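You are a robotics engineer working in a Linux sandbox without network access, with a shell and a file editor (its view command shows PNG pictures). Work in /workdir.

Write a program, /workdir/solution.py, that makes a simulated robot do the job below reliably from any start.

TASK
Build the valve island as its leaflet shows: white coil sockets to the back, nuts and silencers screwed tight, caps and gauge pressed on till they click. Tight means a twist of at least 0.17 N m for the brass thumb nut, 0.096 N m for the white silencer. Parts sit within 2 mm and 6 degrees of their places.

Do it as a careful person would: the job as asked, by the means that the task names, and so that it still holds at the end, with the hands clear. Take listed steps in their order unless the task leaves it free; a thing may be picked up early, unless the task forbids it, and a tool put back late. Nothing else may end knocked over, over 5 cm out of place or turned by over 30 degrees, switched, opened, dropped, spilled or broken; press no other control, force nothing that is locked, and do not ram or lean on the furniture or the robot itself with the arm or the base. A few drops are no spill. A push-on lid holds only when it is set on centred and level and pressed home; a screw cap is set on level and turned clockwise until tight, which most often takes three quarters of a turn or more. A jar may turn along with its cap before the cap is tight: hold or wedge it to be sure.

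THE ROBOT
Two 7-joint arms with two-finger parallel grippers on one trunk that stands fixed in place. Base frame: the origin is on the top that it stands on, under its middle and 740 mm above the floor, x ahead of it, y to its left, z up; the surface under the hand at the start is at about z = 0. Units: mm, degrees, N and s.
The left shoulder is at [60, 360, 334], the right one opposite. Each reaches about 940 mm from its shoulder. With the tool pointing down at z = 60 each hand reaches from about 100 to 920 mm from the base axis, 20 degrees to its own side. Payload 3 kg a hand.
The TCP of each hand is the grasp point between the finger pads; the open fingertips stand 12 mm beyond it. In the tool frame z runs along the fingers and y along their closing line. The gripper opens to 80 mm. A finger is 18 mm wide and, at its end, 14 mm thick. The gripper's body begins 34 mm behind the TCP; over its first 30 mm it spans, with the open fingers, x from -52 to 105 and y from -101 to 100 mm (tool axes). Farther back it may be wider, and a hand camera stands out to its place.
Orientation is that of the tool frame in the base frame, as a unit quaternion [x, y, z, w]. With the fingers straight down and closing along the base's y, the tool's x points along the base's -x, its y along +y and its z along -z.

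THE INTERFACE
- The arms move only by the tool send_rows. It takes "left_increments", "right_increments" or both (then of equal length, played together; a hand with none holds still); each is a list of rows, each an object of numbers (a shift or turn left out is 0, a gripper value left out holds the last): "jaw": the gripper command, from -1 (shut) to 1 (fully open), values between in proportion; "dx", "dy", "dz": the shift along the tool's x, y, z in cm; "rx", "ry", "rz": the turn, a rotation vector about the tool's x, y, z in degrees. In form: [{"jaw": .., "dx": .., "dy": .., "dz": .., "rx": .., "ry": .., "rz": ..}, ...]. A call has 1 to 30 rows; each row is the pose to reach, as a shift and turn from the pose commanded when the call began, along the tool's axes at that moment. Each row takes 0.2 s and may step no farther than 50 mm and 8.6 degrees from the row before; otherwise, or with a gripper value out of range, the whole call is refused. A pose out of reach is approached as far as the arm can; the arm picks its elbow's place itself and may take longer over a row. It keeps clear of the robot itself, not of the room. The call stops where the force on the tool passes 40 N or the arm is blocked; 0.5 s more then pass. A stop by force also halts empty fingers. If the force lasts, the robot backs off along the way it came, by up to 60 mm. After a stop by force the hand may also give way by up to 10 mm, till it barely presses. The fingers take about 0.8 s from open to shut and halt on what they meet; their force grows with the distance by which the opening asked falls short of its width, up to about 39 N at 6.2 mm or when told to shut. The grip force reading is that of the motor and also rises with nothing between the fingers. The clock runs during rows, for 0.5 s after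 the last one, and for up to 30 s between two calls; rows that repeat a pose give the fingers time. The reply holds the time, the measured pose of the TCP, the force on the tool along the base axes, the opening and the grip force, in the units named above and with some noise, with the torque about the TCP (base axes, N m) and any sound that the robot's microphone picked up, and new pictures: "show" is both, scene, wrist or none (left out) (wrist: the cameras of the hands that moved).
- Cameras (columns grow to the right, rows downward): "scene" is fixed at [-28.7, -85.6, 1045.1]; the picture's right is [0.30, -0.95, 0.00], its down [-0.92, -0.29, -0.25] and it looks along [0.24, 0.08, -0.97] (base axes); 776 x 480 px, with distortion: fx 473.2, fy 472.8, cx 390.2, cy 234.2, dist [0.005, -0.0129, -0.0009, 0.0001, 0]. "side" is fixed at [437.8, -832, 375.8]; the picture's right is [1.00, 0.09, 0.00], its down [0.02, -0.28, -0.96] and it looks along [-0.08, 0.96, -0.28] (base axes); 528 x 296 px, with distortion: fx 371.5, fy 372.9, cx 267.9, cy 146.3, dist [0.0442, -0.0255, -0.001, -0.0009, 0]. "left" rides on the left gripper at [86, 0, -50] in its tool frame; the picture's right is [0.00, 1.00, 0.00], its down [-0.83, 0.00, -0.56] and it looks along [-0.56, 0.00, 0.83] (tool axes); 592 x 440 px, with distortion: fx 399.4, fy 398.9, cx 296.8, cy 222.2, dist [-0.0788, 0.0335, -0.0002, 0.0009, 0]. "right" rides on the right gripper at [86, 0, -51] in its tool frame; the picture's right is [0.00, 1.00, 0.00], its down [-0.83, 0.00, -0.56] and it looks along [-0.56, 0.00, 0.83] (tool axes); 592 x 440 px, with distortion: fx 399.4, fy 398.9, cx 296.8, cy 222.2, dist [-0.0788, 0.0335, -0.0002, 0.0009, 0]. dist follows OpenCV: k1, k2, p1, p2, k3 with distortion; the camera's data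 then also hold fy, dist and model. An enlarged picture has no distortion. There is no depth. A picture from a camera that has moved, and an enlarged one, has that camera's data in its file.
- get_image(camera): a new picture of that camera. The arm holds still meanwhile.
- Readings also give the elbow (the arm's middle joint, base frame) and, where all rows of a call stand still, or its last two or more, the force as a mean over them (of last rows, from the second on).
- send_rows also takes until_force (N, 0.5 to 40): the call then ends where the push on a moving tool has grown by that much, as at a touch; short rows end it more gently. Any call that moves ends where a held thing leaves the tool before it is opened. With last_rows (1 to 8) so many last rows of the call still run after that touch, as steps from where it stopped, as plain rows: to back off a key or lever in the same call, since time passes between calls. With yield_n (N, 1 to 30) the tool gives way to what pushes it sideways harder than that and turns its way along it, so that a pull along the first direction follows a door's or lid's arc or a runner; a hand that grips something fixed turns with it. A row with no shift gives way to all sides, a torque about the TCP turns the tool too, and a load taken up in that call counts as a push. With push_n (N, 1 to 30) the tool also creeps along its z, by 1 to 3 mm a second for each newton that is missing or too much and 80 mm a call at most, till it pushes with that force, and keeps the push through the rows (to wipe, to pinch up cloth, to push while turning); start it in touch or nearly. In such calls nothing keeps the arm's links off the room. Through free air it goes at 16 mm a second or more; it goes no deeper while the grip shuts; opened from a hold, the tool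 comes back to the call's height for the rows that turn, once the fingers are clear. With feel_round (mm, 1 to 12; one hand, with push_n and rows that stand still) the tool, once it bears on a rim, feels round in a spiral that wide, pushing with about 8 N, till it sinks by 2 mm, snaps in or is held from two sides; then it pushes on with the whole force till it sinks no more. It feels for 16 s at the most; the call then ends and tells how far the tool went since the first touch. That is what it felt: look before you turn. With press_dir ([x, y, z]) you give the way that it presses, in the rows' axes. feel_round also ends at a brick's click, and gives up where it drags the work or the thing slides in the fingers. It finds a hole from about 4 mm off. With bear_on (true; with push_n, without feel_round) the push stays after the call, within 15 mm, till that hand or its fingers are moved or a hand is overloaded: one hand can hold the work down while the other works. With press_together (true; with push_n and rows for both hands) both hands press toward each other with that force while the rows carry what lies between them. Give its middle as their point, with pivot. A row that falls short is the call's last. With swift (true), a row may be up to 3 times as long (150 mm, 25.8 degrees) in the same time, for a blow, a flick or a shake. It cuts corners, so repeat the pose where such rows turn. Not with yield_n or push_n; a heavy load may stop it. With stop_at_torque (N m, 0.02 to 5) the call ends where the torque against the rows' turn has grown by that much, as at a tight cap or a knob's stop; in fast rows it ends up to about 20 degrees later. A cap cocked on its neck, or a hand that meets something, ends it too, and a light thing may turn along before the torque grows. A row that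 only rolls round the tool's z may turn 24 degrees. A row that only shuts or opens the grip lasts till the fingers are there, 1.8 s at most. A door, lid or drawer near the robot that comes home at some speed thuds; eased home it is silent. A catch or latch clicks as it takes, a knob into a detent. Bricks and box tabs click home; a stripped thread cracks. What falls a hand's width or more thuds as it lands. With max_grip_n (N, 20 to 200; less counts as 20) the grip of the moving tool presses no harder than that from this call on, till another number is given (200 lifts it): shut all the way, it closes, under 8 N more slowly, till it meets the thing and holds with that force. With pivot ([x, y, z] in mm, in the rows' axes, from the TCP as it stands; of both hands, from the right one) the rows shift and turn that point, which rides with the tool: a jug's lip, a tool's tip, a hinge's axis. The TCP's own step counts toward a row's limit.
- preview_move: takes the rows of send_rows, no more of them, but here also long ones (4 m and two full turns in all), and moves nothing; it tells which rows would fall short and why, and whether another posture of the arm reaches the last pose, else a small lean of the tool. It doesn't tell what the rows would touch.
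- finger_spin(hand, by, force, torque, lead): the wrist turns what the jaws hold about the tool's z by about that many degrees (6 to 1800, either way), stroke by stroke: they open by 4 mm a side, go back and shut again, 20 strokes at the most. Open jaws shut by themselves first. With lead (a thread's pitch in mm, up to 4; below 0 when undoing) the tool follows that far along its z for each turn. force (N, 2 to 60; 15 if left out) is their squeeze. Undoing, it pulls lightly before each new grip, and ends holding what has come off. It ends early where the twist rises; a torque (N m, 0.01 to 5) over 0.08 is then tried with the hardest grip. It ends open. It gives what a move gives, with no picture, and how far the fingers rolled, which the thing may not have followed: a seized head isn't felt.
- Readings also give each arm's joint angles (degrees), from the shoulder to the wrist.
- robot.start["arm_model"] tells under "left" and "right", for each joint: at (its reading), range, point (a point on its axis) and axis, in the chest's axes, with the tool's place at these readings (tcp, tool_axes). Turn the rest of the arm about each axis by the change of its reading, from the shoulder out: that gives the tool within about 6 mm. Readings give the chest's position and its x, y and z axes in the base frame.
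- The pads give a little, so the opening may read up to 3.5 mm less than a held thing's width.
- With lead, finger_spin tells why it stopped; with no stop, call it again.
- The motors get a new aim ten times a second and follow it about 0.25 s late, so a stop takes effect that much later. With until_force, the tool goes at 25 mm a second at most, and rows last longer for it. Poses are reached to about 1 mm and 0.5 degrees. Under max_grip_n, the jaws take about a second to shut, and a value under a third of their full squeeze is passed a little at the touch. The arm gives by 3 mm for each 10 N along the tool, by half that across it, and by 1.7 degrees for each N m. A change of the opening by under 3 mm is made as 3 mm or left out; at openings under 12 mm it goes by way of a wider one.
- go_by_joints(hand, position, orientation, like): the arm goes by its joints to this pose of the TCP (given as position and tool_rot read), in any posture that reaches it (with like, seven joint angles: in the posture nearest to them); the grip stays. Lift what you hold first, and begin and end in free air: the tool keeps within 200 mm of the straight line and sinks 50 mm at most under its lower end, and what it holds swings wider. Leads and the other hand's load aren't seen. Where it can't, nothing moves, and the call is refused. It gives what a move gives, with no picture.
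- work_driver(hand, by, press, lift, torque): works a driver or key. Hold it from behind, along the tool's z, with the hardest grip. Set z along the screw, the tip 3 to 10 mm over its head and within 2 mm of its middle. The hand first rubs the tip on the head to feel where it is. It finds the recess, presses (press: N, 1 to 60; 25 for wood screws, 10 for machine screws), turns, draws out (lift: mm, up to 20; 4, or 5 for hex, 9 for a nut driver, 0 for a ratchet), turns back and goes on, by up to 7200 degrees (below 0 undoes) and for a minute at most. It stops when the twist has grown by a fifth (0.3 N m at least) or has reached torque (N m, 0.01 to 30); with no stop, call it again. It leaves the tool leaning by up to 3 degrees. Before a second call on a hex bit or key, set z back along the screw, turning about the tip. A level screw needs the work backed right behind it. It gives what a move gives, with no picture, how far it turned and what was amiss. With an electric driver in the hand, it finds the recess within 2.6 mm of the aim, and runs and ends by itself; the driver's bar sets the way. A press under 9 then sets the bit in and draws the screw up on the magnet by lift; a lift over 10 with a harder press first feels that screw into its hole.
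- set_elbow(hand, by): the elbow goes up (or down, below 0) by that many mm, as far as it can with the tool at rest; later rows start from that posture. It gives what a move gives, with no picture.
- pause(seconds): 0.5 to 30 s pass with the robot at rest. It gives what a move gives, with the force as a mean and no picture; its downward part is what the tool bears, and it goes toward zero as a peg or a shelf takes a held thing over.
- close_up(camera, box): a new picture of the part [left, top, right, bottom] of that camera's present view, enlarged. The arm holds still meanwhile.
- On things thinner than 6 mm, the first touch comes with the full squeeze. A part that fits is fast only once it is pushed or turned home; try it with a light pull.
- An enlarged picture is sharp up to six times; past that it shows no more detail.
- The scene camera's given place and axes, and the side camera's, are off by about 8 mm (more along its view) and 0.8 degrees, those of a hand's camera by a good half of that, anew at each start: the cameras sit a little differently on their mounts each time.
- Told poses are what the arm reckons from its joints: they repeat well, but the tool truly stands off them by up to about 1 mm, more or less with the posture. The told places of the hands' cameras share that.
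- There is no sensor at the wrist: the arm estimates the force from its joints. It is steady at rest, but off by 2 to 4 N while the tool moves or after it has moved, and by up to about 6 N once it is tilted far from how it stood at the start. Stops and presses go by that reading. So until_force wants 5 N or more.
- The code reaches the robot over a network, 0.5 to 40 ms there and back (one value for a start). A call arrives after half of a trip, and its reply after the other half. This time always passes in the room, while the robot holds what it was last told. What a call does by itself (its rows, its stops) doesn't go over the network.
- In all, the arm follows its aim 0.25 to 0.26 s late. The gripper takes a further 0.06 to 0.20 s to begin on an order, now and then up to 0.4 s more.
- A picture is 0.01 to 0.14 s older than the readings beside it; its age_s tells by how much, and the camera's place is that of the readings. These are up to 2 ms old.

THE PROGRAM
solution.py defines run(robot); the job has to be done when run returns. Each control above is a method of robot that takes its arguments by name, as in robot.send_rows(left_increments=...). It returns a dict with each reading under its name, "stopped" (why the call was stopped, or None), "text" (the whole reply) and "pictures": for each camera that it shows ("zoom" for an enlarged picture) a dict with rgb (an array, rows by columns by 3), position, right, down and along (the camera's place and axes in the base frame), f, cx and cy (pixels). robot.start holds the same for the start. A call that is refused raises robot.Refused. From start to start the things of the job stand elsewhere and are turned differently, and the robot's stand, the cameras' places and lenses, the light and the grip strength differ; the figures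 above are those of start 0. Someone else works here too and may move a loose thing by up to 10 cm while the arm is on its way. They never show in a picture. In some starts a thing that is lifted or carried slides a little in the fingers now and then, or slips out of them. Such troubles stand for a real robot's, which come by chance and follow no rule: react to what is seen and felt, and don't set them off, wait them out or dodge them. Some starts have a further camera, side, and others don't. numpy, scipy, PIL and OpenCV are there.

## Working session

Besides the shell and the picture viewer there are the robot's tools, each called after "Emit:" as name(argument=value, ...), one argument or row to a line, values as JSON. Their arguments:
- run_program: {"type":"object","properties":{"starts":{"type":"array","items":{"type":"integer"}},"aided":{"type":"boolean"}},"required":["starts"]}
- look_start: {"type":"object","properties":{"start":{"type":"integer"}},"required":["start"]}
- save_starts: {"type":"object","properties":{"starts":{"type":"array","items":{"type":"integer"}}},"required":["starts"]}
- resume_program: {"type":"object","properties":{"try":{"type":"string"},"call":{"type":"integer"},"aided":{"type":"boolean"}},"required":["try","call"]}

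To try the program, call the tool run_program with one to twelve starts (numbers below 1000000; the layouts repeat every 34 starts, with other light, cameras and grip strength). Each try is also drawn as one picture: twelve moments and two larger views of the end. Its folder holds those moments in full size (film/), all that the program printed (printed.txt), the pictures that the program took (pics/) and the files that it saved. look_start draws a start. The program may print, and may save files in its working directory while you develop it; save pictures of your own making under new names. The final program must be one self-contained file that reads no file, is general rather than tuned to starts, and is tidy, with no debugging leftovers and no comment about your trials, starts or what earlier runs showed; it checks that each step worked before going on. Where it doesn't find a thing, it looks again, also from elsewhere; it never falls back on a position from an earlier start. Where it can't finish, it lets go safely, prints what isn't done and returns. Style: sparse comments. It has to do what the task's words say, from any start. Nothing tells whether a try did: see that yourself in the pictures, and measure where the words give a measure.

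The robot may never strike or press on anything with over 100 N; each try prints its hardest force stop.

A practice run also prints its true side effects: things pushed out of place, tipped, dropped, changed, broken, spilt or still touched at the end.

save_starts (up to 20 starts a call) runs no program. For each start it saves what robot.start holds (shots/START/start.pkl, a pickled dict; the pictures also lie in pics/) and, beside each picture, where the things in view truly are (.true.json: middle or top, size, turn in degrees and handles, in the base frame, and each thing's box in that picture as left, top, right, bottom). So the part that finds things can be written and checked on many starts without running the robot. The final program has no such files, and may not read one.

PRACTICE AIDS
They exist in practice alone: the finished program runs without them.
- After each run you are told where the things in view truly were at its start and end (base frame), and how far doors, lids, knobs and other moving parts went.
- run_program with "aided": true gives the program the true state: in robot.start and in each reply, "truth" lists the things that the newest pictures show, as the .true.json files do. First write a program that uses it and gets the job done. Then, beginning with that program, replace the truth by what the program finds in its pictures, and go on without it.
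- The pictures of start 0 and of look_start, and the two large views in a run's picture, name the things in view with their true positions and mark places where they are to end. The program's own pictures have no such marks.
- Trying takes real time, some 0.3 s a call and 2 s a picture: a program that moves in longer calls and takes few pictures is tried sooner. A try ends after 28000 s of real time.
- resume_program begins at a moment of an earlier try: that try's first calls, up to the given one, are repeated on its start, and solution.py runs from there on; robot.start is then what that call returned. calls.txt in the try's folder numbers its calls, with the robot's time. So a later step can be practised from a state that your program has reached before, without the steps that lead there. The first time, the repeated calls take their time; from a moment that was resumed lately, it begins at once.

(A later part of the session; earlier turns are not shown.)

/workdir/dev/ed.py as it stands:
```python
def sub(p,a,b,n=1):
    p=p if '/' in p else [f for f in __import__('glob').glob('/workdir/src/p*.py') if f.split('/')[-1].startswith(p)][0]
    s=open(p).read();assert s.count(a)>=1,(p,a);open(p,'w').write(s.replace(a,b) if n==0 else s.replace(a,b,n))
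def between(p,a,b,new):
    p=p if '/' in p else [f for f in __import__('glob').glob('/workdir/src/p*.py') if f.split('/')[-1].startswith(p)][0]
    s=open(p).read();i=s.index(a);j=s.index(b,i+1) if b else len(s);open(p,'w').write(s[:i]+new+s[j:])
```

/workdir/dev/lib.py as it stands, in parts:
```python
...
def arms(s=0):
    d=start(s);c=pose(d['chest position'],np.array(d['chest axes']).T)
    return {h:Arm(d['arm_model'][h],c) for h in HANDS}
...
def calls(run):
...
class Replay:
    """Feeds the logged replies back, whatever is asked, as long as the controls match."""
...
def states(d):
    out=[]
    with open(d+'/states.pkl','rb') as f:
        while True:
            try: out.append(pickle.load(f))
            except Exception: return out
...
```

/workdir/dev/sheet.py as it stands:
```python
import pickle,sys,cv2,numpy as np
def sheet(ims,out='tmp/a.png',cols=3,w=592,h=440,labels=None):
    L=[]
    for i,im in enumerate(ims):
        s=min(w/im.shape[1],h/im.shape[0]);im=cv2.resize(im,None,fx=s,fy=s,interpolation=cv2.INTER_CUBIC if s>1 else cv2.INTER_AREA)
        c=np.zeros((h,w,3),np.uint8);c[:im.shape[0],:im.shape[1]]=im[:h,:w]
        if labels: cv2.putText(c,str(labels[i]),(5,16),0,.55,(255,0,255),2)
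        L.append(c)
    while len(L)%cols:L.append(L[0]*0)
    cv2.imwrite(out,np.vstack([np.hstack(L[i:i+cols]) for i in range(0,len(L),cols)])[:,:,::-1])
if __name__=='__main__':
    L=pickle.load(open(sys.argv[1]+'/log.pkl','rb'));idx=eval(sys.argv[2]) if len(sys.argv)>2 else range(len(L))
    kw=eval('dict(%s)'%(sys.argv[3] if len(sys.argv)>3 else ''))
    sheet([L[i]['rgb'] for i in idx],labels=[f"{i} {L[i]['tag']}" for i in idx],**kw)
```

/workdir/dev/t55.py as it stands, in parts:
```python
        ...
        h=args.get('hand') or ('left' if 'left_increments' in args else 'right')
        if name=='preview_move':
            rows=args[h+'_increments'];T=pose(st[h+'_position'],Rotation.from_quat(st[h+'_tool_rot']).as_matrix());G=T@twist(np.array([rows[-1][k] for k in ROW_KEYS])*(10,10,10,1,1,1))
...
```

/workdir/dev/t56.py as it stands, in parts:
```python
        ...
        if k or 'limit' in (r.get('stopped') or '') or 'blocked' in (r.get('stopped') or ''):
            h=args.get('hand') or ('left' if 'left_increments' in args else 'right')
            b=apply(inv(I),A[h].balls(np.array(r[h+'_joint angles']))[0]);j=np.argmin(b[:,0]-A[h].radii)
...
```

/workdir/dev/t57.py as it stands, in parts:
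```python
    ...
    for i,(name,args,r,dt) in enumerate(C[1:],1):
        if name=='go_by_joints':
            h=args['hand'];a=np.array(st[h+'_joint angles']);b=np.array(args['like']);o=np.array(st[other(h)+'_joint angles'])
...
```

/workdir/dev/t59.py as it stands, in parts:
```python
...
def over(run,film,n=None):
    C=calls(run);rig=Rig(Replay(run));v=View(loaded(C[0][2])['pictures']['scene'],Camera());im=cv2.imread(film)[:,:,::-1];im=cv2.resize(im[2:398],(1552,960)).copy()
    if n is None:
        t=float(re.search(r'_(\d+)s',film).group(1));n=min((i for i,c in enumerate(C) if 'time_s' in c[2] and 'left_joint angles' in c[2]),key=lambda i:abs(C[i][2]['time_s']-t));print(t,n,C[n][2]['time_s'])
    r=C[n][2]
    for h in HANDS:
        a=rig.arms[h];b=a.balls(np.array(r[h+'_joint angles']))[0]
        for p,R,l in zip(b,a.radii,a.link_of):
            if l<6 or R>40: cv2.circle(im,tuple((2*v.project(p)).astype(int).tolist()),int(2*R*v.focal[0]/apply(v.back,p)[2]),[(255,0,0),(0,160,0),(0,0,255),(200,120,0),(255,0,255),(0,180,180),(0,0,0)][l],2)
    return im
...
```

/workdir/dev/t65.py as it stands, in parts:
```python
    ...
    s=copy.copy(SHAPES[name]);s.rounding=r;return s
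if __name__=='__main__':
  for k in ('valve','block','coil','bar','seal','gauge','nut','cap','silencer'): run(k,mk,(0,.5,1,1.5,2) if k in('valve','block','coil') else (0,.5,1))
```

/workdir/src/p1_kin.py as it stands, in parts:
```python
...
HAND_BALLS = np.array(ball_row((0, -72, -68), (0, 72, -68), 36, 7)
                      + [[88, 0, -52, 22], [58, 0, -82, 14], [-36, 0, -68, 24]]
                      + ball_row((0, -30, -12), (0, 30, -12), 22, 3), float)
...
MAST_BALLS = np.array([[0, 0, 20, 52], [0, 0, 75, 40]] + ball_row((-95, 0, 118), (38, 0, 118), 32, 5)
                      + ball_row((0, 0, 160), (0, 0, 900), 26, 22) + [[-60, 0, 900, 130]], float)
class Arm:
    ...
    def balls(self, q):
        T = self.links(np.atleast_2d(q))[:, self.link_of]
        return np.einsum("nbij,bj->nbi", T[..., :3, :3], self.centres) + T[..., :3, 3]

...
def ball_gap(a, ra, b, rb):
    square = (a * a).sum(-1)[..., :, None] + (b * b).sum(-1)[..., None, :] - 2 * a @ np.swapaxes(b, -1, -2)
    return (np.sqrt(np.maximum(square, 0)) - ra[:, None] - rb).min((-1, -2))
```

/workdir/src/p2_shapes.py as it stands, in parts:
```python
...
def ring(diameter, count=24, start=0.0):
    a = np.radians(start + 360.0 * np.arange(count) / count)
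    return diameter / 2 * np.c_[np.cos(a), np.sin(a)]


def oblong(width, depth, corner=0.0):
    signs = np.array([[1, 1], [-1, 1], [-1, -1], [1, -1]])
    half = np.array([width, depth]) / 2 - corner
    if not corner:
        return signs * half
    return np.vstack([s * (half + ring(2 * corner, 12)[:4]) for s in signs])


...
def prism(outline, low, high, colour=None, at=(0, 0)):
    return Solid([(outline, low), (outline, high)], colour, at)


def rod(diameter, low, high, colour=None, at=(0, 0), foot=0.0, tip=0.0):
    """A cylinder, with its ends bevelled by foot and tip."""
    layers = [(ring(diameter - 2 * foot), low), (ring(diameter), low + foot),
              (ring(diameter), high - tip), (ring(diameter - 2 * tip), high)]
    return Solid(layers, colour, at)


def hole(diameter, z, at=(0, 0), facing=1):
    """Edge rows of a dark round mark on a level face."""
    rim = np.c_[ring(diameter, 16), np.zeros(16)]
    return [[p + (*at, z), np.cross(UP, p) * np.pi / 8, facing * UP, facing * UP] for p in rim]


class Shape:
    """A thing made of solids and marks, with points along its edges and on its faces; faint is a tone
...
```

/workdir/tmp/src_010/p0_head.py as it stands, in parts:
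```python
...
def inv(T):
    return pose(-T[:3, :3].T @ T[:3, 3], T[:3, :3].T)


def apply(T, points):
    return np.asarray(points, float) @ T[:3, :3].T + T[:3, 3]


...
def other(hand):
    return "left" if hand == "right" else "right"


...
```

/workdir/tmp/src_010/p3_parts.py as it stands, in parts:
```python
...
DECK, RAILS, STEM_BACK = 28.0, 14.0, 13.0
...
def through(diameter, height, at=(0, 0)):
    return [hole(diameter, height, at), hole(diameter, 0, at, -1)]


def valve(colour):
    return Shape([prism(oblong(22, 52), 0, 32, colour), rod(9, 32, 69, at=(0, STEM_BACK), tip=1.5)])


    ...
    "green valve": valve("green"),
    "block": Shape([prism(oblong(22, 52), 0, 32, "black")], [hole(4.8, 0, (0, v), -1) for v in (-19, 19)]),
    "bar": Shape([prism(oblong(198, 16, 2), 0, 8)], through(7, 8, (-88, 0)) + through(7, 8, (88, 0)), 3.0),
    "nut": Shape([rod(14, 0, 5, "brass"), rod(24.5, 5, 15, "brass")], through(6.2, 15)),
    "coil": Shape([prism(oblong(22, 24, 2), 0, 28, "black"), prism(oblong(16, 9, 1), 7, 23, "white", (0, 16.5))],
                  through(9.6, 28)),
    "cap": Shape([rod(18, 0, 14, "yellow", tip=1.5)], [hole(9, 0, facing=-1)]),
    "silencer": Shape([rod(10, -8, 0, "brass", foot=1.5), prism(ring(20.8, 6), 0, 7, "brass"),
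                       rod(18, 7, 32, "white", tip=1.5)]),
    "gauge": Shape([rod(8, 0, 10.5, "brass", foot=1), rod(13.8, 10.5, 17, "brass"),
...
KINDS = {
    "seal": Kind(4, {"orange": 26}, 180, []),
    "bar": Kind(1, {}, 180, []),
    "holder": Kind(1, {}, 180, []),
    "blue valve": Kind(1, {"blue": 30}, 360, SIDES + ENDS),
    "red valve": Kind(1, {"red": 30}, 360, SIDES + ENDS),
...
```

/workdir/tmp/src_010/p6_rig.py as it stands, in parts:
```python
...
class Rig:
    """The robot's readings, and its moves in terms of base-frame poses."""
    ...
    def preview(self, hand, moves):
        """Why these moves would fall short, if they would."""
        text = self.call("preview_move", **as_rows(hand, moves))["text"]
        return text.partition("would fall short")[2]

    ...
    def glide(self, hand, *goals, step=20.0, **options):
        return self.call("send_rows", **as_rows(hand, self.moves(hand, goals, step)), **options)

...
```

View /workdir/tmp/a.png

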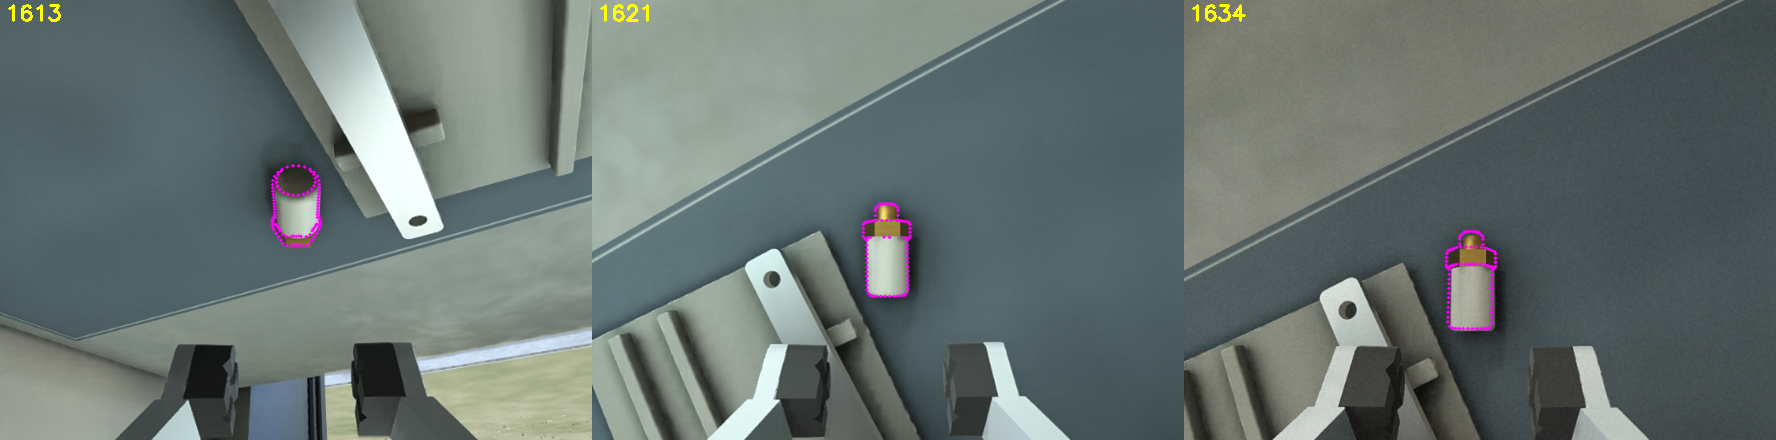

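```bash
cd /workdir/dev; cat ../src/p5_find.py; python3 - <<'E'
from lib import *
for d in sorted(glob.glob('/workdir/runs/010_*')+glob.glob('/workdir/runs/009_*')):
    S=[s for s in states(d) if s['tag']=='step']
    if not S: continue
    th=S[0]['things'];seals=np.array([t[1][:3,3] for t in th if t[0]=='seal']);bar=[t for t in th if t[0]=='bar']
    print(d[-11:],[ (apply(inv(b[1]),seals.mean(0)).round(1).tolist(),round(b[2],2)) for b in bar],[np.sort(apply(inv(b[1]),seals)[:,0]).round().tolist() for b in bar],[round(t[2],2) for t in th if t[0]=='holder'],sum(t[0] in KINDS for t in th))
E
```

```text
# ---------------------------------------------------------------- finding things

SURE, LIKELY = 0.58, 0.42


def plan_view(view, frame, xs, ys):
    """The picture as seen square-on in the frame's xy plane, rows along ys, and where it is valid."""
    x, y = np.meshgrid(xs, ys)
    uv = view.project(apply(frame, np.stack([x, y, 0 * x], -1)))
    return view.sample(view.smooth, uv), view.inside(uv)


def spot_manifold(view, level):
    """How well the twelve port dots are found at that level in one picture, and the island's frame."""
    xs, ys = np.arange(-650.0, 350.0), np.arange(130.0, 480.0)
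    base = shift(z=level) @ turn("z", -90)
    flat, valid = plan_view(view, base, xs, ys)
    grey = np.log(flat.mean(2) + 8)
    dark = cv2.morphologyEx(grey, cv2.MORPH_BLACKHAT, cv2.getStructuringElement(cv2.MORPH_ELLIPSE, (13, 13)))
    dark = (dark * valid).astype(np.float32)
    best = (0.0, None)
    for angle in np.arange(-21.0, 22.0, 3.0):
        pattern = np.zeros((91, 151), np.float32)
        for x, y, _ in apply(turn("z", angle), np.c_[PORTS, np.zeros(12)]):
            cv2.circle(pattern, (round(16 * (75 + x)), round(16 * (45 + y))), 44, 1.0, -1, shift=4)
        pattern = cv2.GaussianBlur(pattern, (0, 0), 1.3)
        match = cv2.matchTemplate(dark, pattern, cv2.TM_CCOEFF_NORMED)
        match *= cv2.matchTemplate(dark, pattern / pattern.sum(), cv2.TM_CCORR) > 0.08
        _, score, _, (col, row) = cv2.minMaxLoc(match)
        if score > best[0]:
            best = (score, base @ shift(xs[col + 75], ys[row + 45]) @ turn("z", angle))
    return best


def patches(view, tone, size, z):
    """Pixels in the middle of patches of that tone and about that size, and how clear each is."""
    key = (tone, size)
    if key not in view.cache:
        plane = np.float32(view.tones[TONES.index(tone)] == 100)
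        colours = view.colours
        if tone == "black":
            feature = plane * (np.clip(-colours.mean(2), 0, 1) + np.clip(4 * (colours @ (1, 0, -1) + 0.1), 0, 0.5))
        elif tone == "white":
            feature = np.clip(colours.mean(2), -0.5, 1)
        else:
            feature = plane
        reach = (view.eye[2] - z) / max(-view.frame[2, 2], 0.5)
        sigma = 0.3 * size * view.focal[0] / reach
        near, wide = (cv2.GaussianBlur(np.float32(feature), (0, 0), s) for s in (sigma, 2 * sigma))
        peak = near - (1.0 if tone == "white" else 0.5) * wide
        top = (peak == cv2.dilate(peak, np.ones((int(3 * sigma) | 1,) * 2))) & (peak > 0.1)
        rows, cols = np.nonzero(top & (cv2.blur(plane, (int(2 * sigma) | 1,) * 2) > 0.35))
        view.cache[key] = np.c_[cols, rows], peak[rows, cols] * (2.0 if tone == "white" else 1.0)
    return view.cache[key]


def best_views(views, point, others, count=3):
    """The views that show that point best."""
    merits = []
    for view in views:
        off = view.eye - point
        if off[2] > 0.45 * np.linalg.norm(off) and view.inside(view.project(point), 4):
            near = point + np.array([[0, 0, 0], [12, 0, 0], [-12, 0, 0], [0, 12, 0], [0, -12, 0]])
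            clear = (view.inside(view.project(near)) & ~view.hidden(near, others)).mean()
            merits.append((clear ** 2 * off[2] / (off @ off), view))
    return [view for merit, view in sorted(merits, key=lambda m: -m[0])[:count] if merit > 0]


def attitudes(name, fallen):
    """The orientations to try for a part."""
    kind = KINDS[name]
    rests = [np.eye(4)] + (kind.fallen if fallen else [])
    if name == "silencer" and not fallen:
        rests = kind.fallen[:1]
    out = []
    for rest in rests:
        standing = abs(rest[2, 2]) > 0.99
        span = kind.period if standing or name == "block" else 360
        out += [turn("z", yaw) @ rest for yaw in range(0, span, 15)]
    return out


def match_patch(views, view, pixel, name, level, others, fallen):
    """The best pose for a part that lies on that level and shows some of itself at that pixel of the view."""
    shape, guesses = SHAPES[name], []
    reach = min(shape.radius, 26)
    slides = np.array([(x, y, 0) for x in np.arange(-26, 27, 2.0) for y in np.arange(-26, 27, 2.0)
                       if np.hypot(x, y) <= reach])
    for R in attitudes(name, fallen):
        T = resting(shape, R, level)
        middle = apply(T, shape.skin[shape.skin_tones > 0, 0].mean(0))
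        T = shift(*(view.on_level(pixel, middle[2] + 5)[0] - middle)[:2]) @ T
        guesses.append(best_slide(view, shape, T, slides, 1.4))
    guesses.sort(key=lambda g: -g[0])
    best = None
    for merit, T in guesses[:6 if fallen else 4]:
        if merit < max(0.3, 0.8 * guesses[0][0]) or (best and best.score > SURE):
            break
        scale = max(1.0, view.focal[0] / np.linalg.norm(view.eye - T[:3, 3]))
        T = fit([view], shape, T, others, spreads=np.geomspace(2.5 * scale, 1.2, 4))
        if rate([view], shape, T, others) > 0.25:
            T = fit(views, shape, T, others, spreads=(2.5, 1.5, 1))
            score = rate(views, shape, T, others)
            if best is None or score > best.score:
                best = Thing(name, T, score)
    return best


def overlap(a, b, by=3):
    """Whether two things would take up the same room."""
    apart = np.linalg.norm(a.centre - b.centre)
    if apart > a.shape.radius + b.shape.radius:
        return False
    return apart < 12 or b.shape.depth(apply(inv(b.T) @ a.T, a.shape.cloud)).min() < -by


def seeds_for(views, name, known, level, where):
    """Patches that may be a part of that name, as point, view and pixel; the likeliest first."""
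    others, seeds, ranks = posed(known), [], []
    height = level + min(1.2 * SHAPES[name].middle[2], 25)
    for tone, size in KINDS[name].patches.items():
        mine, strengths = [], []
        for view in views:
            pixels, strength = patches(view, tone, size, height)
            if len(pixels):
                points = view.on_level(pixels, height)
                keep = view.inside(pixels, 5) & where(points) & (unit(view.eye - points)[:, 2] > 0.5)
                keep[keep] = ~view.hidden(points[keep], others)
                mine += [(p, view, px) for p, px in zip(points[keep], pixels[keep])]
                strengths += list(strength[keep])
        # A true patch shows in every view of its place.
        points, votes, chances = np.array([s[0] for s in mine]), np.zeros(len(mine)), np.zeros(len(mine))
        for view in views if mine else ():
            shown = view.inside(view.project(points), 15) & (unit(view.eye - points)[:, 2] > 0.55)
            shown[shown] = ~view.hidden(points[shown], others)
            near = np.linalg.norm(points[:, None] - points, axis=2) < 16
            vote = (near * np.array([s[1] is view for s in mine]) * strengths).max(1)
            votes, chances = votes + vote, chances + (shown | (vote > 0))
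        seeds += mine
        ranks += [vote / (chance + 0.3) * unit(s[1].eye - s[0])[2] for vote, chance, s in zip(votes, chances, mine)]
    return [seeds[i] for i in np.argsort(ranks)[::-1]]


def candidates(views, name, known, level, where, fallen=False, enough=1):
    """Places where a part of that name may lie on that level, the best first; where tests points."""
    others, found, tried = posed(known), [], []
    for point, view, pixel in seeds_for(views, name, known, level, where):
        sure = [t for t in found if t.score > SURE]
        if len(sure) >= enough or len(tried) >= 45:
            break
        if any(t.shape.depth(apply(inv(t.T), point)) < 8 for t in sure) \
                or sum(np.linalg.norm(p - point) < 16 for p in tried) >= 2:
            continue
        tried.append(point)
        thing = match_patch(best_views(views, point, others), view, pixel, name, level, others, fallen)
        if thing and thing.score > 0.25 and not any(overlap(thing, t, 7 if fallen and t.loose else 3)
                                                    for t in known if t.name != "fittings"):
            found.append(thing)
    kept = []
    for thing in sorted(found, key=lambda t: -t.score):
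        if not any(overlap(thing, t) for t in kept):
            kept.append(thing)
    return kept


def find_drilled(views, name, known, level, where):
    """A grey bar or block on that level, by the two dark holes farthest apart in its top."""
    shape, others, guesses = SHAPES[name], posed(known), []
    top, span = level + shape.corners[:, 2].max(), {"bar": 176.0, "holder": 120.6}[name]
    for view in views:
        light = view.colours.mean(2)
        size = int(14 * view.focal[0] / (view.eye[2] - top)) | 1
        dark = cv2.morphologyEx(light, cv2.MORPH_BLACKHAT, np.ones((size, size)))
        dark = cv2.GaussianBlur(dark, (0, 0), size / 8)
        rows, cols = np.nonzero((dark == cv2.dilate(dark, np.ones((size, size)))) & (dark > 0.17))
        if len(rows) < 2:
            continue
        dots = view.on_level(np.c_[cols, rows], top)
        keep = where(dots) & (unit(view.eye - dots)[:, 2] > 0.5)
        keep[keep] = ~view.hidden(dots[keep], others)
        dots, depths = dots[keep], dark[rows, cols][keep]
        for i, j in zip(*np.nonzero(np.triu(abs(np.linalg.norm(dots[:, None] - dots, axis=2) - span) < 4))):
            way = dots[j] - dots[i]
            between = view.project(dots[i] + np.r_[0.1:0.35:6j, 0.65:0.9:6j][:, None] * way)
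            between = view.sample(view.colours, between)
            if between.mean(1).min() > -0.2 and np.linalg.norm(between @ CHROMA.T, axis=1).max() < 0.35:
                T = shift(*(dots[i] + way / 2)[:2], level) @ turn("z", np.degrees(np.arctan2(way[1], way[0])))
                guesses.append((min(depths[i], depths[j]) - 0.6 * between.mean(1).std(), view, T))
    best = Thing(name, None, 0.0)
    for _, view, T in sorted(guesses, key=lambda g: -g[0])[:40]:
        T = fit([view], shape, T, others, spreads=(2, 1))
        if best.score < SURE and rate([view], shape, T, others) > 0.4:
            seeing = best_views(views, apply(T, shape.middle) + 12 * UP, others)
            T = fit(seeing, shape, T, others, spreads=(3, 2, 1))
            best = max(best, Thing(name, T, rate(seeing, shape, T, others)), key=lambda t: t.score)
    return [best] if best.score > LIKELY else []


def find_leaflet(views, island, lefts):
    """A leaflet standing behind the island, with its left end somewhere in that range."""
    rim = np.array([(u, 5, 9) for u in np.linspace(-200, 200, 17)]
                   + [(u, 0.5 * r, 0.866 * r) for u in (-203, 203) for r in (30, 60, 90, 120)])
    mat = np.array([(u, -6, 0) for u in np.linspace(-200, 200, 17)]
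                   + [(u, v, 0) for u in (-217, 217) for v in (0, 5, 10, 15)])
    guesses = np.array([island @ shift(u + 210, v, -DECK) @ turn("z", yaw) for u in np.arange(*lefts, 6.0)
                        for v in range(120, 280, 5) for yaw in (-6, -4, -2, 0, 2, 4, 6)])
    points = np.einsum("nij,pj->npi", guesses[:, :3, :3], np.vstack([rim, mat])) + guesses[:, None, :3, 3]
    total = np.zeros(len(guesses))
    for view in views:
        uv = view.project(points)
        light, seen = np.clip(view.sample(view.colours.mean(2), uv), 0, 0.6), view.inside(uv)
        total += ((light[:, :len(rim)] - light[:, len(rim):]) * seen[:, :len(rim)] * seen[:, len(rim):]).sum(1)
    T = fit(views, SHAPES["leaflet"], guesses[np.argmax(total)], spreads=(3, 2, 1))
    return Thing("leaflet", T, total.max())


def find_strangers(views, island, known):
    """Whatever stands on the neighbour's mat, as round posts."""
    xs, ys = np.arange(424.0, 640.0, 2), np.arange(-100.0, 200.0, 2)
    frame = island @ shift(z=12 - DECK)
    points = apply(frame, np.stack([*np.meshgrid(xs, ys), np.zeros((len(ys), len(xs)))], -1))
    odd, seen = np.zeros(points.shape[:2]), np.zeros(points.shape[:2])
    for view in views:
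        uv = view.project(points)
        valid = view.inside(uv) & (unit(view.eye - points)[..., 2] > 0.65)
        valid[valid] = ~view.hidden(points[valid], posed(known))
        if valid.sum() > 2000:
            colours = view.sample(view.colours, uv)
            off = colours - np.median(colours[valid], axis=0)
            differs = (np.linalg.norm(off @ CHROMA.T, axis=2) > 0.1) | (abs(off.mean(2) + 0.15) > 0.45)
            odd, seen = odd + valid * differs, seen + valid
    taken = cv2.morphologyEx((odd > 0.6 * seen).astype(np.uint8), cv2.MORPH_CLOSE, np.ones((5, 5)))
    depth, posts = 2 * cv2.distanceTransform(np.pad(taken, 1), cv2.DIST_L2, 5)[1:-1, 1:-1], []
    while depth.max() > 11:
        _, radius, _, (col, row) = cv2.minMaxLoc(depth)
        posts.append(rod(2 * radius + 2, -DECK, 2, at=(xs[col], ys[row])))
        cv2.circle(depth, (col, row), int(radius / 2) + 2, 0, -1)
    return [Thing("strangers", island, shape=Shape(posts, (), 3.0))] if posts else []
/009_start0 [([-0.0, -70.1, 0.0], np.float64(0.88))] [[-78.0, -26.0, 26.0, 78.0]] [np.float64(0.78)] 21
/009_start1 [([-0.9, 69.7, 0.0], np.float64(0.7))] [[-79.0, -27.0, 25.0, 77.0]] [np.float64(0.75)] 21
009_start12 [([-0.3, 69.9, -0.0], np.float64(0.86))] [[-78.0, -26.0, 26.0, 77.0]] [np.float64(0.75)] 21
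009_start16 [] [] [np.float64(0.72)] 20
009_start17 [([0.3, -70.3, -0.0], np.float64(0.83))] [[-78.0, -26.0, 26.0, 78.0]] [np.float64(0.76)] 21
/009_start2 [([0.0, -70.0, 0.0], np.float64(0.92))] [[-78.0, -26.0, 26.0, 78.0]] [np.float64(0.89)] 21
009_start27 [([0.0, 70.1, 0.0], np.float64(0.93))] [[-77.0, -26.0, 26.0, 78.0]] [np.float64(0.8)] 21
/009_start3 [([0.0, 70.0, 0.0], np.float64(0.91))] [[-78.0, -26.0, 26.0, 78.0]] [np.float64(0.84)] 21
/009_start4 [([0.1, 69.7, 0.0], np.float64(0.88))] [[-78.0, -26.0, 26.0, 78.0]] [np.float64(0.86)] 21
/009_start6 [([0.3, -69.8, -0.0], np.float64(0.74))] [[-78.0, -26.0, 26.0, 78.0]] [np.float64(0.74)] 21
/009_start7 [([-0.0, 70.2, 0.0], np.float64(0.75))] [[-78.0, -26.0, 26.0, 79.0]] [np.float64(0.85)] 21
/009_start9 [([-0.3, 70.1, -0.0], np.float64(0.91))] [[-78.0, -26.0, 26.0, 78.0]] [np.float64(0.84)] 21
010_start34 [([0.0, -70.1, 0.0], np.float64(0.92))] [[-78.0, -26.0, 26.0, 78.0]] [np.float64(0.9)] 21
010_start35 [([-0.1, 70.1, -0.0], np.float64(0.88))] [[-78.0, -26.0, 26.0, 78.0]] [np.float64(0.74)] 21
010_start36 [([0.1, -69.7, 0.0], np.float64(0.71))] [[-78.0, -26.0, 26.0, 78.0]] [np.float64(0.71)] 21
010_start37 [([0.2, 69.9, 0.0], np.float64(0.89))] [[-78.0, -26.0, 26.0, 78.0]] [np.float64(0.87)] 21
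010_start38 [([0.1, 69.9, -0.0], np.float64(0.77))] [[-78.0, -26.0, 26.0, 78.0]] [np.float64(0.81)] 21
010_start40 [([-0.0, 69.8, 0.0], np.float64(0.74))] [[-78.0, -26.0, 26.0, 78.0]] [np.float64(0.83)] 21
010_start41 [([0.2, 70.1, -0.0], np.float64(0.89))] [[-78.0, -26.0, 26.0, 78.0]] [np.float64(0.82)] 21
010_start43 [([-0.1, 69.9, 0.0], np.float64(0.9))] [[-78.0, -26.0, 26.0, 78.0]] [np.float64(0.84)] 21
010_start46 [([194.1, 21.3, 0.0], np.float64(0.47))] [[121.0, 169.0, 219.0, 268.0]] [np.float64(0.8)] 21
010_start50 [([-0.0, 70.1, -0.0], np.float64(0.88))] [[-78.0, -26.0, 26.0, 78.0]] [np.float64(0.81)] 21
010_start51 [([0.1, -70.0, 0.0], np.float64(0.89))] [[-78.0, -26.0, 26.0, 78.0]] [np.float64(0.83)] 21
010_start61 [([-0.0, 70.0, 0.0], np.float64(0.93))] [[-78.0, -26.0, 26.0, 78.0]] [np.float64(0.81)] 21
```

```bash
cd /workdir/dev; python3 - <<'E'
from ed import *
sub('p3','''prism(oblong(22, 52), 0, 32, colour), rod(9, 32, 69, at=(0, STEM_BACK), tip=1.5)])''','''prism(oblong(21.5, 52), 0, 32.3, colour), rod(9, 32.3, 69, at=(0, STEM_BACK), tip=1.5)],
                 rounding=1.0)''')
sub('p3','''[hole(4.8, 0, (0, v), -1) for v in (-19, 19)]),''','''[hole(4.8, 0, (0, v), -1) for v in (-19, 19)],
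                   rounding=2.0),''')
sub('p3','''    "coil": Shape([prism(oblong(22, 24, 2), 0, 28, "black"), prism(oblong(16, 9, 1), 7, 23, "white", (0, 16.5))],
                  through(9.6, 28)),''','''    "coil": Shape([prism(oblong(21.5, 23.5, 2.5), 0, 28.3, "black"),
                   prism(oblong(16.5, 9, 1.2), 7.8, 22.7, "white", (0, 16.25))], through(9.6, 28.3), rounding=0.3),''')
sub('p3','''[hole(9, 0, facing=-1)]),''','''[hole(9, 0, facing=-1)], rounding=1.5),''')
sub('p3','''[rod(10, -8, 0, "brass", foot=1.5), prism(ring(20.8, 6), 0, 7, "brass"),
                       rod(18, 7, 32, "white", tip=1.5)]),''','''[rod(9.3, -7.7, 0, "brass", foot=1.5), prism(ring(21, 6), 0, 7, "brass"),
                       rod(18.2, 7, 32, "white", tip=1.5)]),''')
E
cat > t68.py <<'E'
from lib import *
import re,collections
def groups(rig,hand,q,qo):
    arm,sec=rig.arms[hand],rig.arms[other(hand)];b=arm.balls(q);n=len(arm.radii);idx=np.arange(n)
    parts={'fore':arm.link_of==3,'bar':arm.link_of==4,'l6':arm.link_of==5,'l7':(arm.link_of==6)&(idx<n-len(HAND_BALLS)),'body':(idx>=n-13)&(idx<n-6),'cam':(idx>=n-6)&(idx<n-4),'fing':idx>=n-3}
    so=np.c_[sec.balls(qo)[0],sec.radii];me=np.concatenate([b,np.broadcast_to(arm.radii[:,None],(len(b),n,1))],2)
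    obst={'ownfoot':arm.foot,'owncol':me[:,:4],'ownsh':me[:,4:6],'ownup':me[:,arm.link_of==1],'ofoot':sec.foot,'ocol':so[:4],'osh':so[4:6],'oup':so[sec.link_of==1],'mast':MAST_BALLS[:-1]}
    return {(p,o):ball_gap(b[:,m],arm.radii[m],O[...,:3],O[...,3] if O.ndim==2 else O[0,:,3]) for p,m in parts.items() for o,O in obst.items()}
if __name__=='__main__':
  G=collections.defaultdict(list);reasons=collections.Counter()
  for d in sorted(glob.glob('/workdir/runs/010_*')+glob.glob('/workdir/runs/009_*')):
    run=os.path.basename(d);C=calls(run);rig=Rig(Replay(run));last={}
    for name,args,r,dt in C[1:]:
        if name=='preview_move' and 'text' in r:
            t=r['text'].partition('would fall short')[2];reasons[re.sub(r'[-\d.]+','#',t)[:150]]+=1
        if name in('send_rows','go_by_joints') and 'left_joint angles' in r:
            h=args.get('hand') or ('left' if 'left_increments' in args else 'right');q=np.array(r[h+'_joint angles'])
            if h in last and abs(last[h]-q).max()<3: continue
            last[h]=q
            for k,g in groups(rig,h,q,np.array(r[other(h)+'_joint angles'])).items(): G[k].append(g[0])
  for t,n in reasons.most_common(14): print(n,t)
  P=list(dict.fromkeys(k[0] for k in G));O=list(dict.fromkeys(k[1] for k in G))
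  for p in P: print(p,' | '.join(o+' '+','.join('%d'%x for x in np.sort(G[p,o])[[0,3,15]]) for o in O if min(G[p,o])<70))
E
timeout 550 python3 t68.py
```

```text
3084 
1042 : row # (row #: the arm would meet the robot's body; short by # mm and # degrees; another posture of the arm reaches the last pose)
573 : row # (row #: the arm would meet the robot's body; short by # mm and # degrees; no clear posture reaches the last pose from here; it does with the t
296 : row # (row #: joint #, # at its end (# is at the shoulder); short by # mm and # degrees; another posture of the arm reaches the last pose)
124 : row # (row #: joint # at its end (# is at the shoulder); short by # mm and # degrees; another posture of the arm reaches the last pose)
113 : row # (row #: the arm would meet the other arm; short by # mm and # degrees; another posture of the arm reaches the last pose)
44 : row #, #, #, #, #, # (row #: the arm would meet the robot's body; short by # mm and # degrees; no clear posture reaches the last pose from here; it 
29 : row # (row #: the arm would meet the other arm; short by # mm and # degrees; no clear posture reaches the last pose from here; it does with the tool
27 : row # (row #: the arm would meet the robot's body; short by # mm and # degrees; no clear posture reaches the last pose from here)
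26 : row # (row #: joint #, # at its end (# is at the shoulder); short by # mm and # degrees; no clear posture reaches the last pose from here; it does w
22 : row # (row #: joint # at its end (# is at the shoulder); short by # mm and # degrees; no clear posture reaches the last pose from here; it does with
19 : row #, #, # (row #: the arm would meet the robot's body; short by # mm and # degrees; no clear posture reaches the last pose from here; it does with
17 : row # (row #: the arm would meet the other arm; short by # mm and # degrees; no clear posture reaches the last pose from here)
10 : row # (row #: joint #, #, # at its end (# is at the shoulder); short by # mm and # degrees; another posture of the arm reaches the last pose)
fore ownup 16,19,32 | mast -11,8,24
bar ownfoot 28,31,33 | owncol 7,12,20 | ownsh -27,-13,0 | ownup 30,36,40 | ofoot 55,63,79 | ocol 6,10,18 | osh 1,2,8 | oup 30,51,60 | mast -54,-52,-40
l6 owncol 27,46,58 | ownsh 1,12,25 | ownup 48,64,78 | ocol 34,36,66 | osh 6,15,26 | oup 55,66,91 | mast 2,33,35
l7 ownfoot 40,43,51 | owncol 22,41,49 | ownsh 0,18,24 | ofoot 43,59,67 | ocol 31,33,53 | osh 11,13,20 | oup 38,73,98 | mast 10,28,41
body ownfoot 24,31,45 | owncol 11,30,47 | ownsh 27,41,49 | ofoot 35,38,45 | ocol 20,27,35 | osh 17,25,35 | oup 49,78,107 | mast 5,6,27
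cam ownfoot 23,23,58 | owncol 21,22,44 | ownsh 0,1,40 | ofoot 34,63,80 | ocol 21,22,66 | osh 11,16,66 | mast 3,7,24
fing ownfoot 30,37,56 | owncol 28,40,63 | ownsh 35,52,67 | ofoot 32,44,54 | ocol 24,28,42 | osh 43,68,76 | mast 5,13,24
```

```bash
cd /workdir/dev; cat > t69.py <<'E'
from t68 import *
for d in sorted(glob.glob('/workdir/runs/010_*')+glob.glob('/workdir/runs/009_*')):
    run=os.path.basename(d);C=calls(run);rig=Rig(Replay(run));last={};k=0
    for i,(name,args,r,dt) in enumerate(C[1:],1):
        if name in('send_rows','go_by_joints') and 'left_joint angles' in r:
            h=args.get('hand') or ('left' if 'left_increments' in args else 'right');q=np.array(r[h+'_joint angles'])
            if h in last and abs(last[h]-q).max()<3: continue
            last[h]=q;G=groups(rig,h,q,np.array(r[other(h)+'_joint angles']));key=min(G,key=lambda k:G[k][0])
            if G[key][0]<-3 and k<7:
                k+=1;a=rig.arms[h];b=a.balls(q)[0][a.link_of==4]
                D=np.linalg.norm(b[:,None]-MAST_BALLS[:,:3],axis=2)-a.radii[a.link_of==4][:,None]-MAST_BALLS[:,3];bi,mi=np.unravel_index(D.argmin(),D.shape)
                print(run[2:],i,h[0],key,G[key].round(),q.round(),'F',np.linalg.norm(r[h+'_wrist_force']).round(),*((bi,b[bi].round(),MAST_BALLS[mi].round()) if key[1]=='mast' else ()),r['time_s'])
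E
timeout 550 python3 t69.py | sed 's/  */ /g' | cut -c1-170
```

```text
9_start1 209 r ('bar', 'mast') [-38.] [ 60. 11. 26. 134. -3. 27. -20.] F 3.0 1 [ 31. 1. 466.] [ 0. 0. 477. 26.] 363.0
9_start1 211 r ('bar', 'mast') [-27.] [ 62. 18. 23. 135. -9. 19. -16.] F 3.0 2 [ 31. 31. 367.] [ 0. 0. 371. 26.] 364.1
9_start1 213 r ('bar', 'mast') [-15.] [ 68. 30. 15. 132. -16. 11. -10.] F 3.0 2 [ 40. 39. 296.] [ 0. 0. 301. 26.] 370.3
9_start1 215 r ('bar', 'mast') [-36.] [ 57. 11. 29. 134. -3. 27. -20.] F 3.0 1 [ 34. 1. 467.] [ 0. 0. 477. 26.] 373.3
9_start1 232 r ('bar', 'mast') [-16.] [ 99. 3. -19. 140. 17. 43. -36.] F 2.0 1 [ 51. -14. 495.] [ 0. 0. 512. 26.] 399.4
9_start1 233 r ('bar', 'mast') [-49.] [ 73. 2. 11. 142. -0. 36. -123.] F 2.0 2 [ 20. -3. 433.] [ 0. 0. 442. 26.] 402.2
9_start1 235 r ('bar', 'mast') [-42.] [ 73. 10. 11. 142. -4. 29. -120.] F 1.0 2 [ 26. 3. 384.] [ 0. 0. 371. 26.] 403.3
9_start12 55 r ('bar', 'mast') [-16.] [ 80. 9. 2. 131. -37. 60. -44.] F 1.0 2 [ 53. 14. 408.] [ 0. 0. 407. 26.] 91.9
9_start12 168 r ('bar', 'mast') [-21.] [ 82. 14. 1. 129. 16. 38. 76.] F 1.0 0 [ 49. 6. 509.] [ 0. 0. 512. 26.] 292.4
9_start12 176 r ('bar', 'mast') [-3.] [ 40. 20. 45. 129. -22. 39. 16.] F 1.0 2 [ 55. 39. 405.] [ 0. 0. 407. 26.] 305.3
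9_start16 93 r ('bar', 'mast') [-53.] [ 21. 17. 80. 109. -31. 96. -26.] F 5.0 1 [ 10. 2. 597.] [ 0. 0. 583. 26.] 171.0
9_start16 285 r ('bar', 'mast') [-14.] [ 61. 10. 20. 137. -6. 34. 58.] F 5.0 2 [ 52. 23. 408.] [ 0. 0. 407. 26.] 506.0
9_start16 287 r ('bar', 'mast') [-4.] [ 62. 18. 18. 137. -12. 27. 62.] F 3.0 2 [ 61. 23. 356.] [ 0. 0. 371. 26.] 507.1
9_start16 291 r ('bar', 'mast') [-15.] [ 60. 10. 20. 137. -6. 34. 59.] F 4.0 2 [ 51. 23. 408.] [ 0. 0. 407. 26.] 516.9
9_start16 432 r ('bar', 'mast') [-52.] [ 21. 17. 80. 108. -31. 96. -26.] F 6.0 1 [ 11. 3. 597.] [ 0. 0. 583. 26.] 734.6
9_start27 286 r ('bar', 'mast') [-43.] [ 69. 11. 17. 133. -4. 27. -7.] F 1.0 1 [ 25. 5. 464.] [ 0. 0. 477. 26.] 506.2
9_start27 288 r ('bar', 'mast') [-35.] [ 70. 18. 15. 134. -8. 19. -4.] F 2.0 1 [ 33. 11. 415.] [ 0. 0. 407. 26.] 508.2
9_start27 290 r ('bar', 'mast') [-23.] [ 75. 30. 9. 131. -13. 10. 1.] F 1.0 1 [ 38. 26. 347.] [ 0. 0. 336. 26.] 514.4
9_start27 292 r ('bar', 'mast') [-41.] [ 68. 11. 19. 133. -4. 26. -6.] F 2.0 1 [ 26. 4. 463.] [ 0. 0. 477. 26.] 517.7
9_start7 147 r ('bar', 'mast') [-33.] [ 72. 5. 10. 140. -6. 44. -13.] F 2.0 2 [ 37. 4. 416.] [ 0. 0. 407. 26.] 268.4
9_start7 149 r ('bar', 'mast') [-28.] [ 75. 14. 6. 140. -8. 36. -12.] F 2.0 2 [ 40. 13. 365.] [ 0. 0. 371. 26.] 269.6
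9_start7 151 r ('bar', 'mast') [-22.] [ 76. 25. 5. 138. -13. 26. -10.] F 3.0 3 [ 39. 28. 239.] [ 0. 0. 230. 26.] 275.8
9_start7 153 r ('bar', 'mast') [-34.] [ 73. 5. 9. 141. -6. 44. -15.] F 3.0 2 [ 36. 2. 416.] [ 0. 0. 407. 26.] 279.3
9_start7 233 r ('bar', 'mast') [-17.] [ 77. 19. 6. 131. -4. 0. -1.] F 2.0 0 [ 53. -1. 466.] [ 0. 0. 477. 26.] 422.9
9_start7 299 r ('bar', 'mast') [-16.] [ 76. 19. 7. 131. -6. -0. 1.] F 3.0 1 [ 48. 25. 414.] [ 0. 0. 407. 26.] 563.5
9_start9 145 r ('bar', 'mast') [-41.] [ 55. 16. 33. 133. -26. 26. 34.] F 2.0 2 [ 18. 19. 385.] [ 0. 0. 371. 26.] 255.9
9_start9 147 r ('bar', 'mast') [-35.] [ 61. 24. 26. 132. -36. 20. 42.] F 2.0 2 [ 33. 14. 332.] [ 0. 0. 336. 26.] 257.0
9_start9 149 r ('bar', 'mast') [-17.] [ 70. 35. 15. 127. -46. 13. 50.] F 2.0 3 [ 38. 37. 205.] [ 0. 0. 195. 26.] 263.2
9_start9 151 r ('bar', 'mast') [-42.] [ 55. 16. 33. 133. -26. 25. 33.] F 1.0 2 [ 18. 18. 384.] [ 0. 0. 371. 26.] 266.4
9_start9 169 r ('bar', 'mast') [-3.] [ 92. 24. -15. 137. 17. 20. -42.] F 1.0 0 [ 66. 11. 419.] [ 0. 0. 407. 26.] 296.0
9_start9 209 l ('fore', 'mast') [-11.] [ 112. 28. -34. 135. 46. 66. -174.] F 4.0 0 [129. 51. 417.] [ 0. 0. 407. 26.] 364.8
0_start35 229 r ('bar', 'mast') [-37.] [ 68. 15. 18. 134. -17. 22. 23.] F 2.0 2 [ 23. 24. 377.] [ 0. 0. 371. 26.] 350.9
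0_start35 233 r ('bar', 'mast') [-21.] [ 74. 29. 10. 131. -26. 12. 30.] F 3.0 2 [ 39. 29. 290.] [ 0. 0. 301. 26.] 358.7
0_start35 235 r ('bar', 'mast') [-43.] [ 64. 10. 23. 134. -10. 28. 18.] F 1.0 1 [ 25. -8. 468.] [ 0. 0. 477. 26.] 362.0
0_start35 236 r ('bar', 'mast') [-53.] [ 74. -5. 12. 144. -1. 32. 9.] F 2.0 3 [ 2. 15. 417.] [ 0. 0. 407. 26.] 363.3
0_start35 276 r ('bar', 'mast') [-6.] [ 48. 4. 28. 148. -4. 29. -103.] F 2.0 3 [ 64. 3. 349.] [ 0. 0. 336. 26.] 427.2
0_start35 278 r ('bar', 'mast') [-32.] [ 50. 3. 31. 153. -4. 25. -99.] F 2.0 3 [ 30. -24. 332.] [ 0. 0. 336. 26.] 428.4
0_start35 280 r ('bar', 'mast') [-5.] [ 59. 18. 18. 150. -21. 14. -87.] F 3.0 3 [ 51. -41. 257.] [ 0. 0. 266. 26.] 434.6
0_start36 663 r ('bar', 'mast') [-25.] [ 83. 5. -3. 145. 1. 30. 4.] F 2.0 2 [ 45. -7. 399.] [ 0. 0. 407. 26.] 1304.6
0_start36 665 r ('bar', 'mast') [-24.] [ 82. 14. -2. 145. 1. 22. 4.] F 1.0 3 [ 40. 24. 296.] [ 0. 0. 301. 26.] 1306.0
0_start36 667 r ('bar', 'mast') [-23.] [ 82. 26. -1. 142. 4. 12. 2.] F 2.0 3 [ 39. 28. 222.] [ 0. 0. 230. 26.] 1313.0
0_start36 669 r ('bar', 'mast') [-25.] [ 82. 5. -2. 145. 1. 30. 5.] F 1.0 2 [ 45. -7. 401.] [ 0. 0. 407. 26.] 1316.5
0_start37 439 r ('bar', 'mast') [-30.] [ 80. -6. 1. 157. 10. 37. 27.] F 2.0 3 [ 27. -30. 368.] [ 0. 0. 371. 26.] 678.9
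0_start37 441 r ('bar', 'mast') [-33.] [ 79. 5. 2. 156. 11. 28. 26.] F 2.0 3 [ 29. -21. 314.] [ 0. 0. 301. 26.] 680.0
0_start37 443 r ('bar', 'mast') [-29.] [ 68. 20. 12. 154. 6. 16. 28.] F 1.0 3 [ 29. -29. 240.] [ 0. 0. 230. 26.] 686.1
0_start37 445 r ('bar', 'mast') [-31.] [ 65. 4. 16. 156. 10. 28. 27.] F 1.0 3 [ 27. -27. 314.] [ 0. 0. 301. 26.] 688.9
0_start37 446 r ('bar', 'mast') [-35.] [ 65. -6. 16. 156. 12. 38. 26.] F 1.0 3 [ 25. -25. 368.] [ 0. 0. 371. 26.] 690.4
0_start37 451 r ('bar', 'mast') [-31.] [ 79. -6. 2. 157. 10. 38. 28.] F 2.0 3 [ 28. -29. 368.] [ 0. 0. 371. 26.] 702.7
0_start37 453 r ('bar', 'mast') [-35.] [ 78. 5. 3. 156. 12. 28. 25.] F 1.0 3 [ 28. -20. 314.] [ 0. 0. 301. 26.] 703.9
0_start38 122 l ('bar', 'ownsh') [-7.] [-69. -18. 58. 174. 66. 49. 16.] F 2.0 227.8
0_start38 314 l ('bar', 'ownsh') [-4.] [ 102. 48. -108. 171. 64. 61. -6.] F 2.0 465.0
0_start38 315 l ('bar', 'ownsh') [-13.] [ 95. 41. -99. 170. 68. 53. -9.] F 2.0 466.9
0_start38 317 l ('bar', 'ownsh') [-25.] [ 97. 41. -96. 171. 73. 49. -10.] F 2.0 468.9
0_start38 319 l ('bar', 'ownsh') [-27.] [ 94. 39. -92. 171. 76. 46. -12.] F 1.0 472.4
0_start38 459 l ('bar', 'ownsh') [-12.] [ -76. -42. 69. 173. 63. 45. -157.] F 2.0 573.3
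0_start38 461 l ('bar', 'ownsh') [-14.] [ -78. -39. 73. 173. 64. 42. -157.] F 2.0 575.3
0_start41 138 r ('bar', 'mast') [-34.] [ 74. 7. 8. 140. -6. 43. -14.] F 0.0 2 [ 37. 6. 406.] [ 0. 0. 407. 26.] 247.3
0_start41 140 r ('bar', 'mast') [-28.] [ 74. 14. 7. 139. -8. 37. -12.] F 1.0 2 [ 41. 13. 365.] [ 0. 0. 371. 26.] 248.4
0_start41 142 r ('bar', 'mast') [-22.] [ 77. 25. 4. 138. -11. 26. -9.] F 1.0 2 [ 46. 14. 294.] [ 0. 0. 301. 26.] 254.6
0_start41 144 r ('bar', 'mast') [-34.] [ 74. 5. 9. 140. -5. 45. -14.] F 3.0 2 [ 34. 4. 419.] [ 0. 0. 407. 26.] 258.6
0_start43 200 r ('bar', 'mast') [-27.] [ 52. 18. 33. 135. -54. 15. 58.] F 3.0 3 [ 44. 8. 299.] [ 0. 0. 301. 26.] 304.8
0_start43 204 r ('bar', 'mast') [-27.] [ 52. 17. 33. 137. -53. 14. 57.] F 2.0 3 [ 44. -2. 299.] [ 0. 0. 301. 26.] 307.9
0_start43 207 r ('bar', 'mast') [-36.] [ 36. 18. 54. 132. -22. 42. 17.] F 2.0 2 [ 23. 23. 419.] [ 0. 0. 407. 26.] 309.4
0_start43 210 r ('bar', 'mast') [-16.] [ 57. 15. 26. 131. -14. 41. -26.] F 1.0 1 [ 54. 7. 451.] [ 0. 0. 442. 26.] 313.7
0_start43 732 r ('bar', 'mast') [-10.] [ 16. 30. 66. 140. -51. 14. -176.] F 4.0 3 [ 57. -13. 318.] [ 0. 0. 301. 26.] 1447.6
0_start43 1239 r ('bar', 'mast') [-54.] [ 44. 10. 49. 130. -9. 48. 10.] F 2.0 1 [ -4. -11. 500.] [ 0. 0. 512. 26.] 2452.3
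0_start43 1242 r ('bar', 'mast') [-25.] [ 21. 35. 73. 129. -44. 53. 33.] F 1.0 2 [ 43. 14. 415.] [ 0. 0. 407. 26.] 2454.3
0_start46 319 r ('bar', 'mast') [-31.] [ 68. 14. 16. 136. -11. 21. 10.] F 1.0 2 [ 32. 23. 380.] [ 0. 0. 371. 26.] 301.9
0_start46 321 r ('bar', 'mast') [-29.] [ 70. 20. 12. 136. -16. 15. 14.] F 2.0 2 [ 38. 18. 337.] [ 0. 0. 336. 26.] 303.0
0_start46 323 r ('bar', 'mast') [-16.] [ 76. 32. 5. 132. -21. 7. 19.] F 1.0 2 [ 47. 27. 264.] [ 0. 0. 266. 26.] 309.2
0_start46 325 r ('bar', 'mast') [-32.] [ 66. 11. 18. 136. -9. 24. 9.] F 1.0 2 [ 30. 22. 398.] [ 0. 0. 407. 26.] 312.4
0_start46 1151 r ('bar', 'mast') [-30.] [ 45. 28. 47. 132. -84. 6. 52.] F 2.0 3 [ 41. 4. 269.] [ 0. 0. 266. 26.] 529.0
0_start46 1155 r ('bar', 'mast') [-20.] [ 40. 32. 49. 130. -76. 7. 40.] F 2.0 3 [ 48. 15. 270.] [ 0. 0. 266. 26.] 531.9
0_start46 1237 r ('bar', 'mast') [-47.] [ 20. 21. 89. 111. -19. 72. 56.] F 1.0 1 [-19. -11. 610.] [ 0. 0. 618. 26.] 661.0
0_start50 166 r ('bar', 'mast') [-26.] [ 86. 11. -5. 137. 1. 32. -38.] F 3.0 1 [ 45. -0. 447.] [ 0. 0. 442. 26.] 285.5
0_start50 168 r ('bar', 'mast') [-23.] [ 84. 17. -3. 137. 3. 26. -40.] F 2.0 1 [ 47. 12. 410.] [ 0. 0. 407. 26.] 286.6
0_start50 170 r ('bar', 'mast') [-16.] [ 84. 28. -2. 134. 3. 17. -38.] F 3.0 0 [ 53. 11. 396.] [ 0. 0. 407. 26.] 292.9
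0_start50 172 r ('bar', 'mast') [-24.] [ 85. 9. -4. 137. 1. 34. -37.] F 2.0 1 [ 45. -4. 456.] [ 0. 0. 442. 26.] 296.3
0_start50 173 r ('bar', 'mast') [-15.] [ 84. 5. -5. 140. -4. 38. -38.] F 2.0 2 [ 53. 7. 421.] [ 0. 0. 407. 26.] 297.3
0_start50 191 r ('bar', 'mast') [-30.] [ 81. 10. 1. 138. -1. 32. -43.] F 1.0 1 [ 39. -9. 448.] [ 0. 0. 442. 26.] 308.1
0_start50 193 r ('bar', 'mast') [-27.] [ 80. 16. 2. 138. -0. 26. -43.] F 2.0 1 [ 43. 3. 410.] [ 0. 0. 407. 26.] 309.3
0_start61 314 r ('bar', 'mast') [-34.] [ 52. 12. 32. 140. 1. 22. -43.] F 3.0 2 [ 31. 16. 396.] [ 0. 0. 407. 26.] 400.3
0_start61 316 r ('bar', 'mast') [-13.] [ 57. 20. 28. 132. -6. 22. -38.] F 2.0 1 [ 53. 19. 423.] [ 0. 0. 407. 26.] 401.4
0_start61 320 r ('bar', 'mast') [-40.] [ 48. 5. 37. 139. 8. 30. -48.] F 2.0 2 [ 25. 18. 441.] [ 0. 0. 442. 26.] 411.2
```

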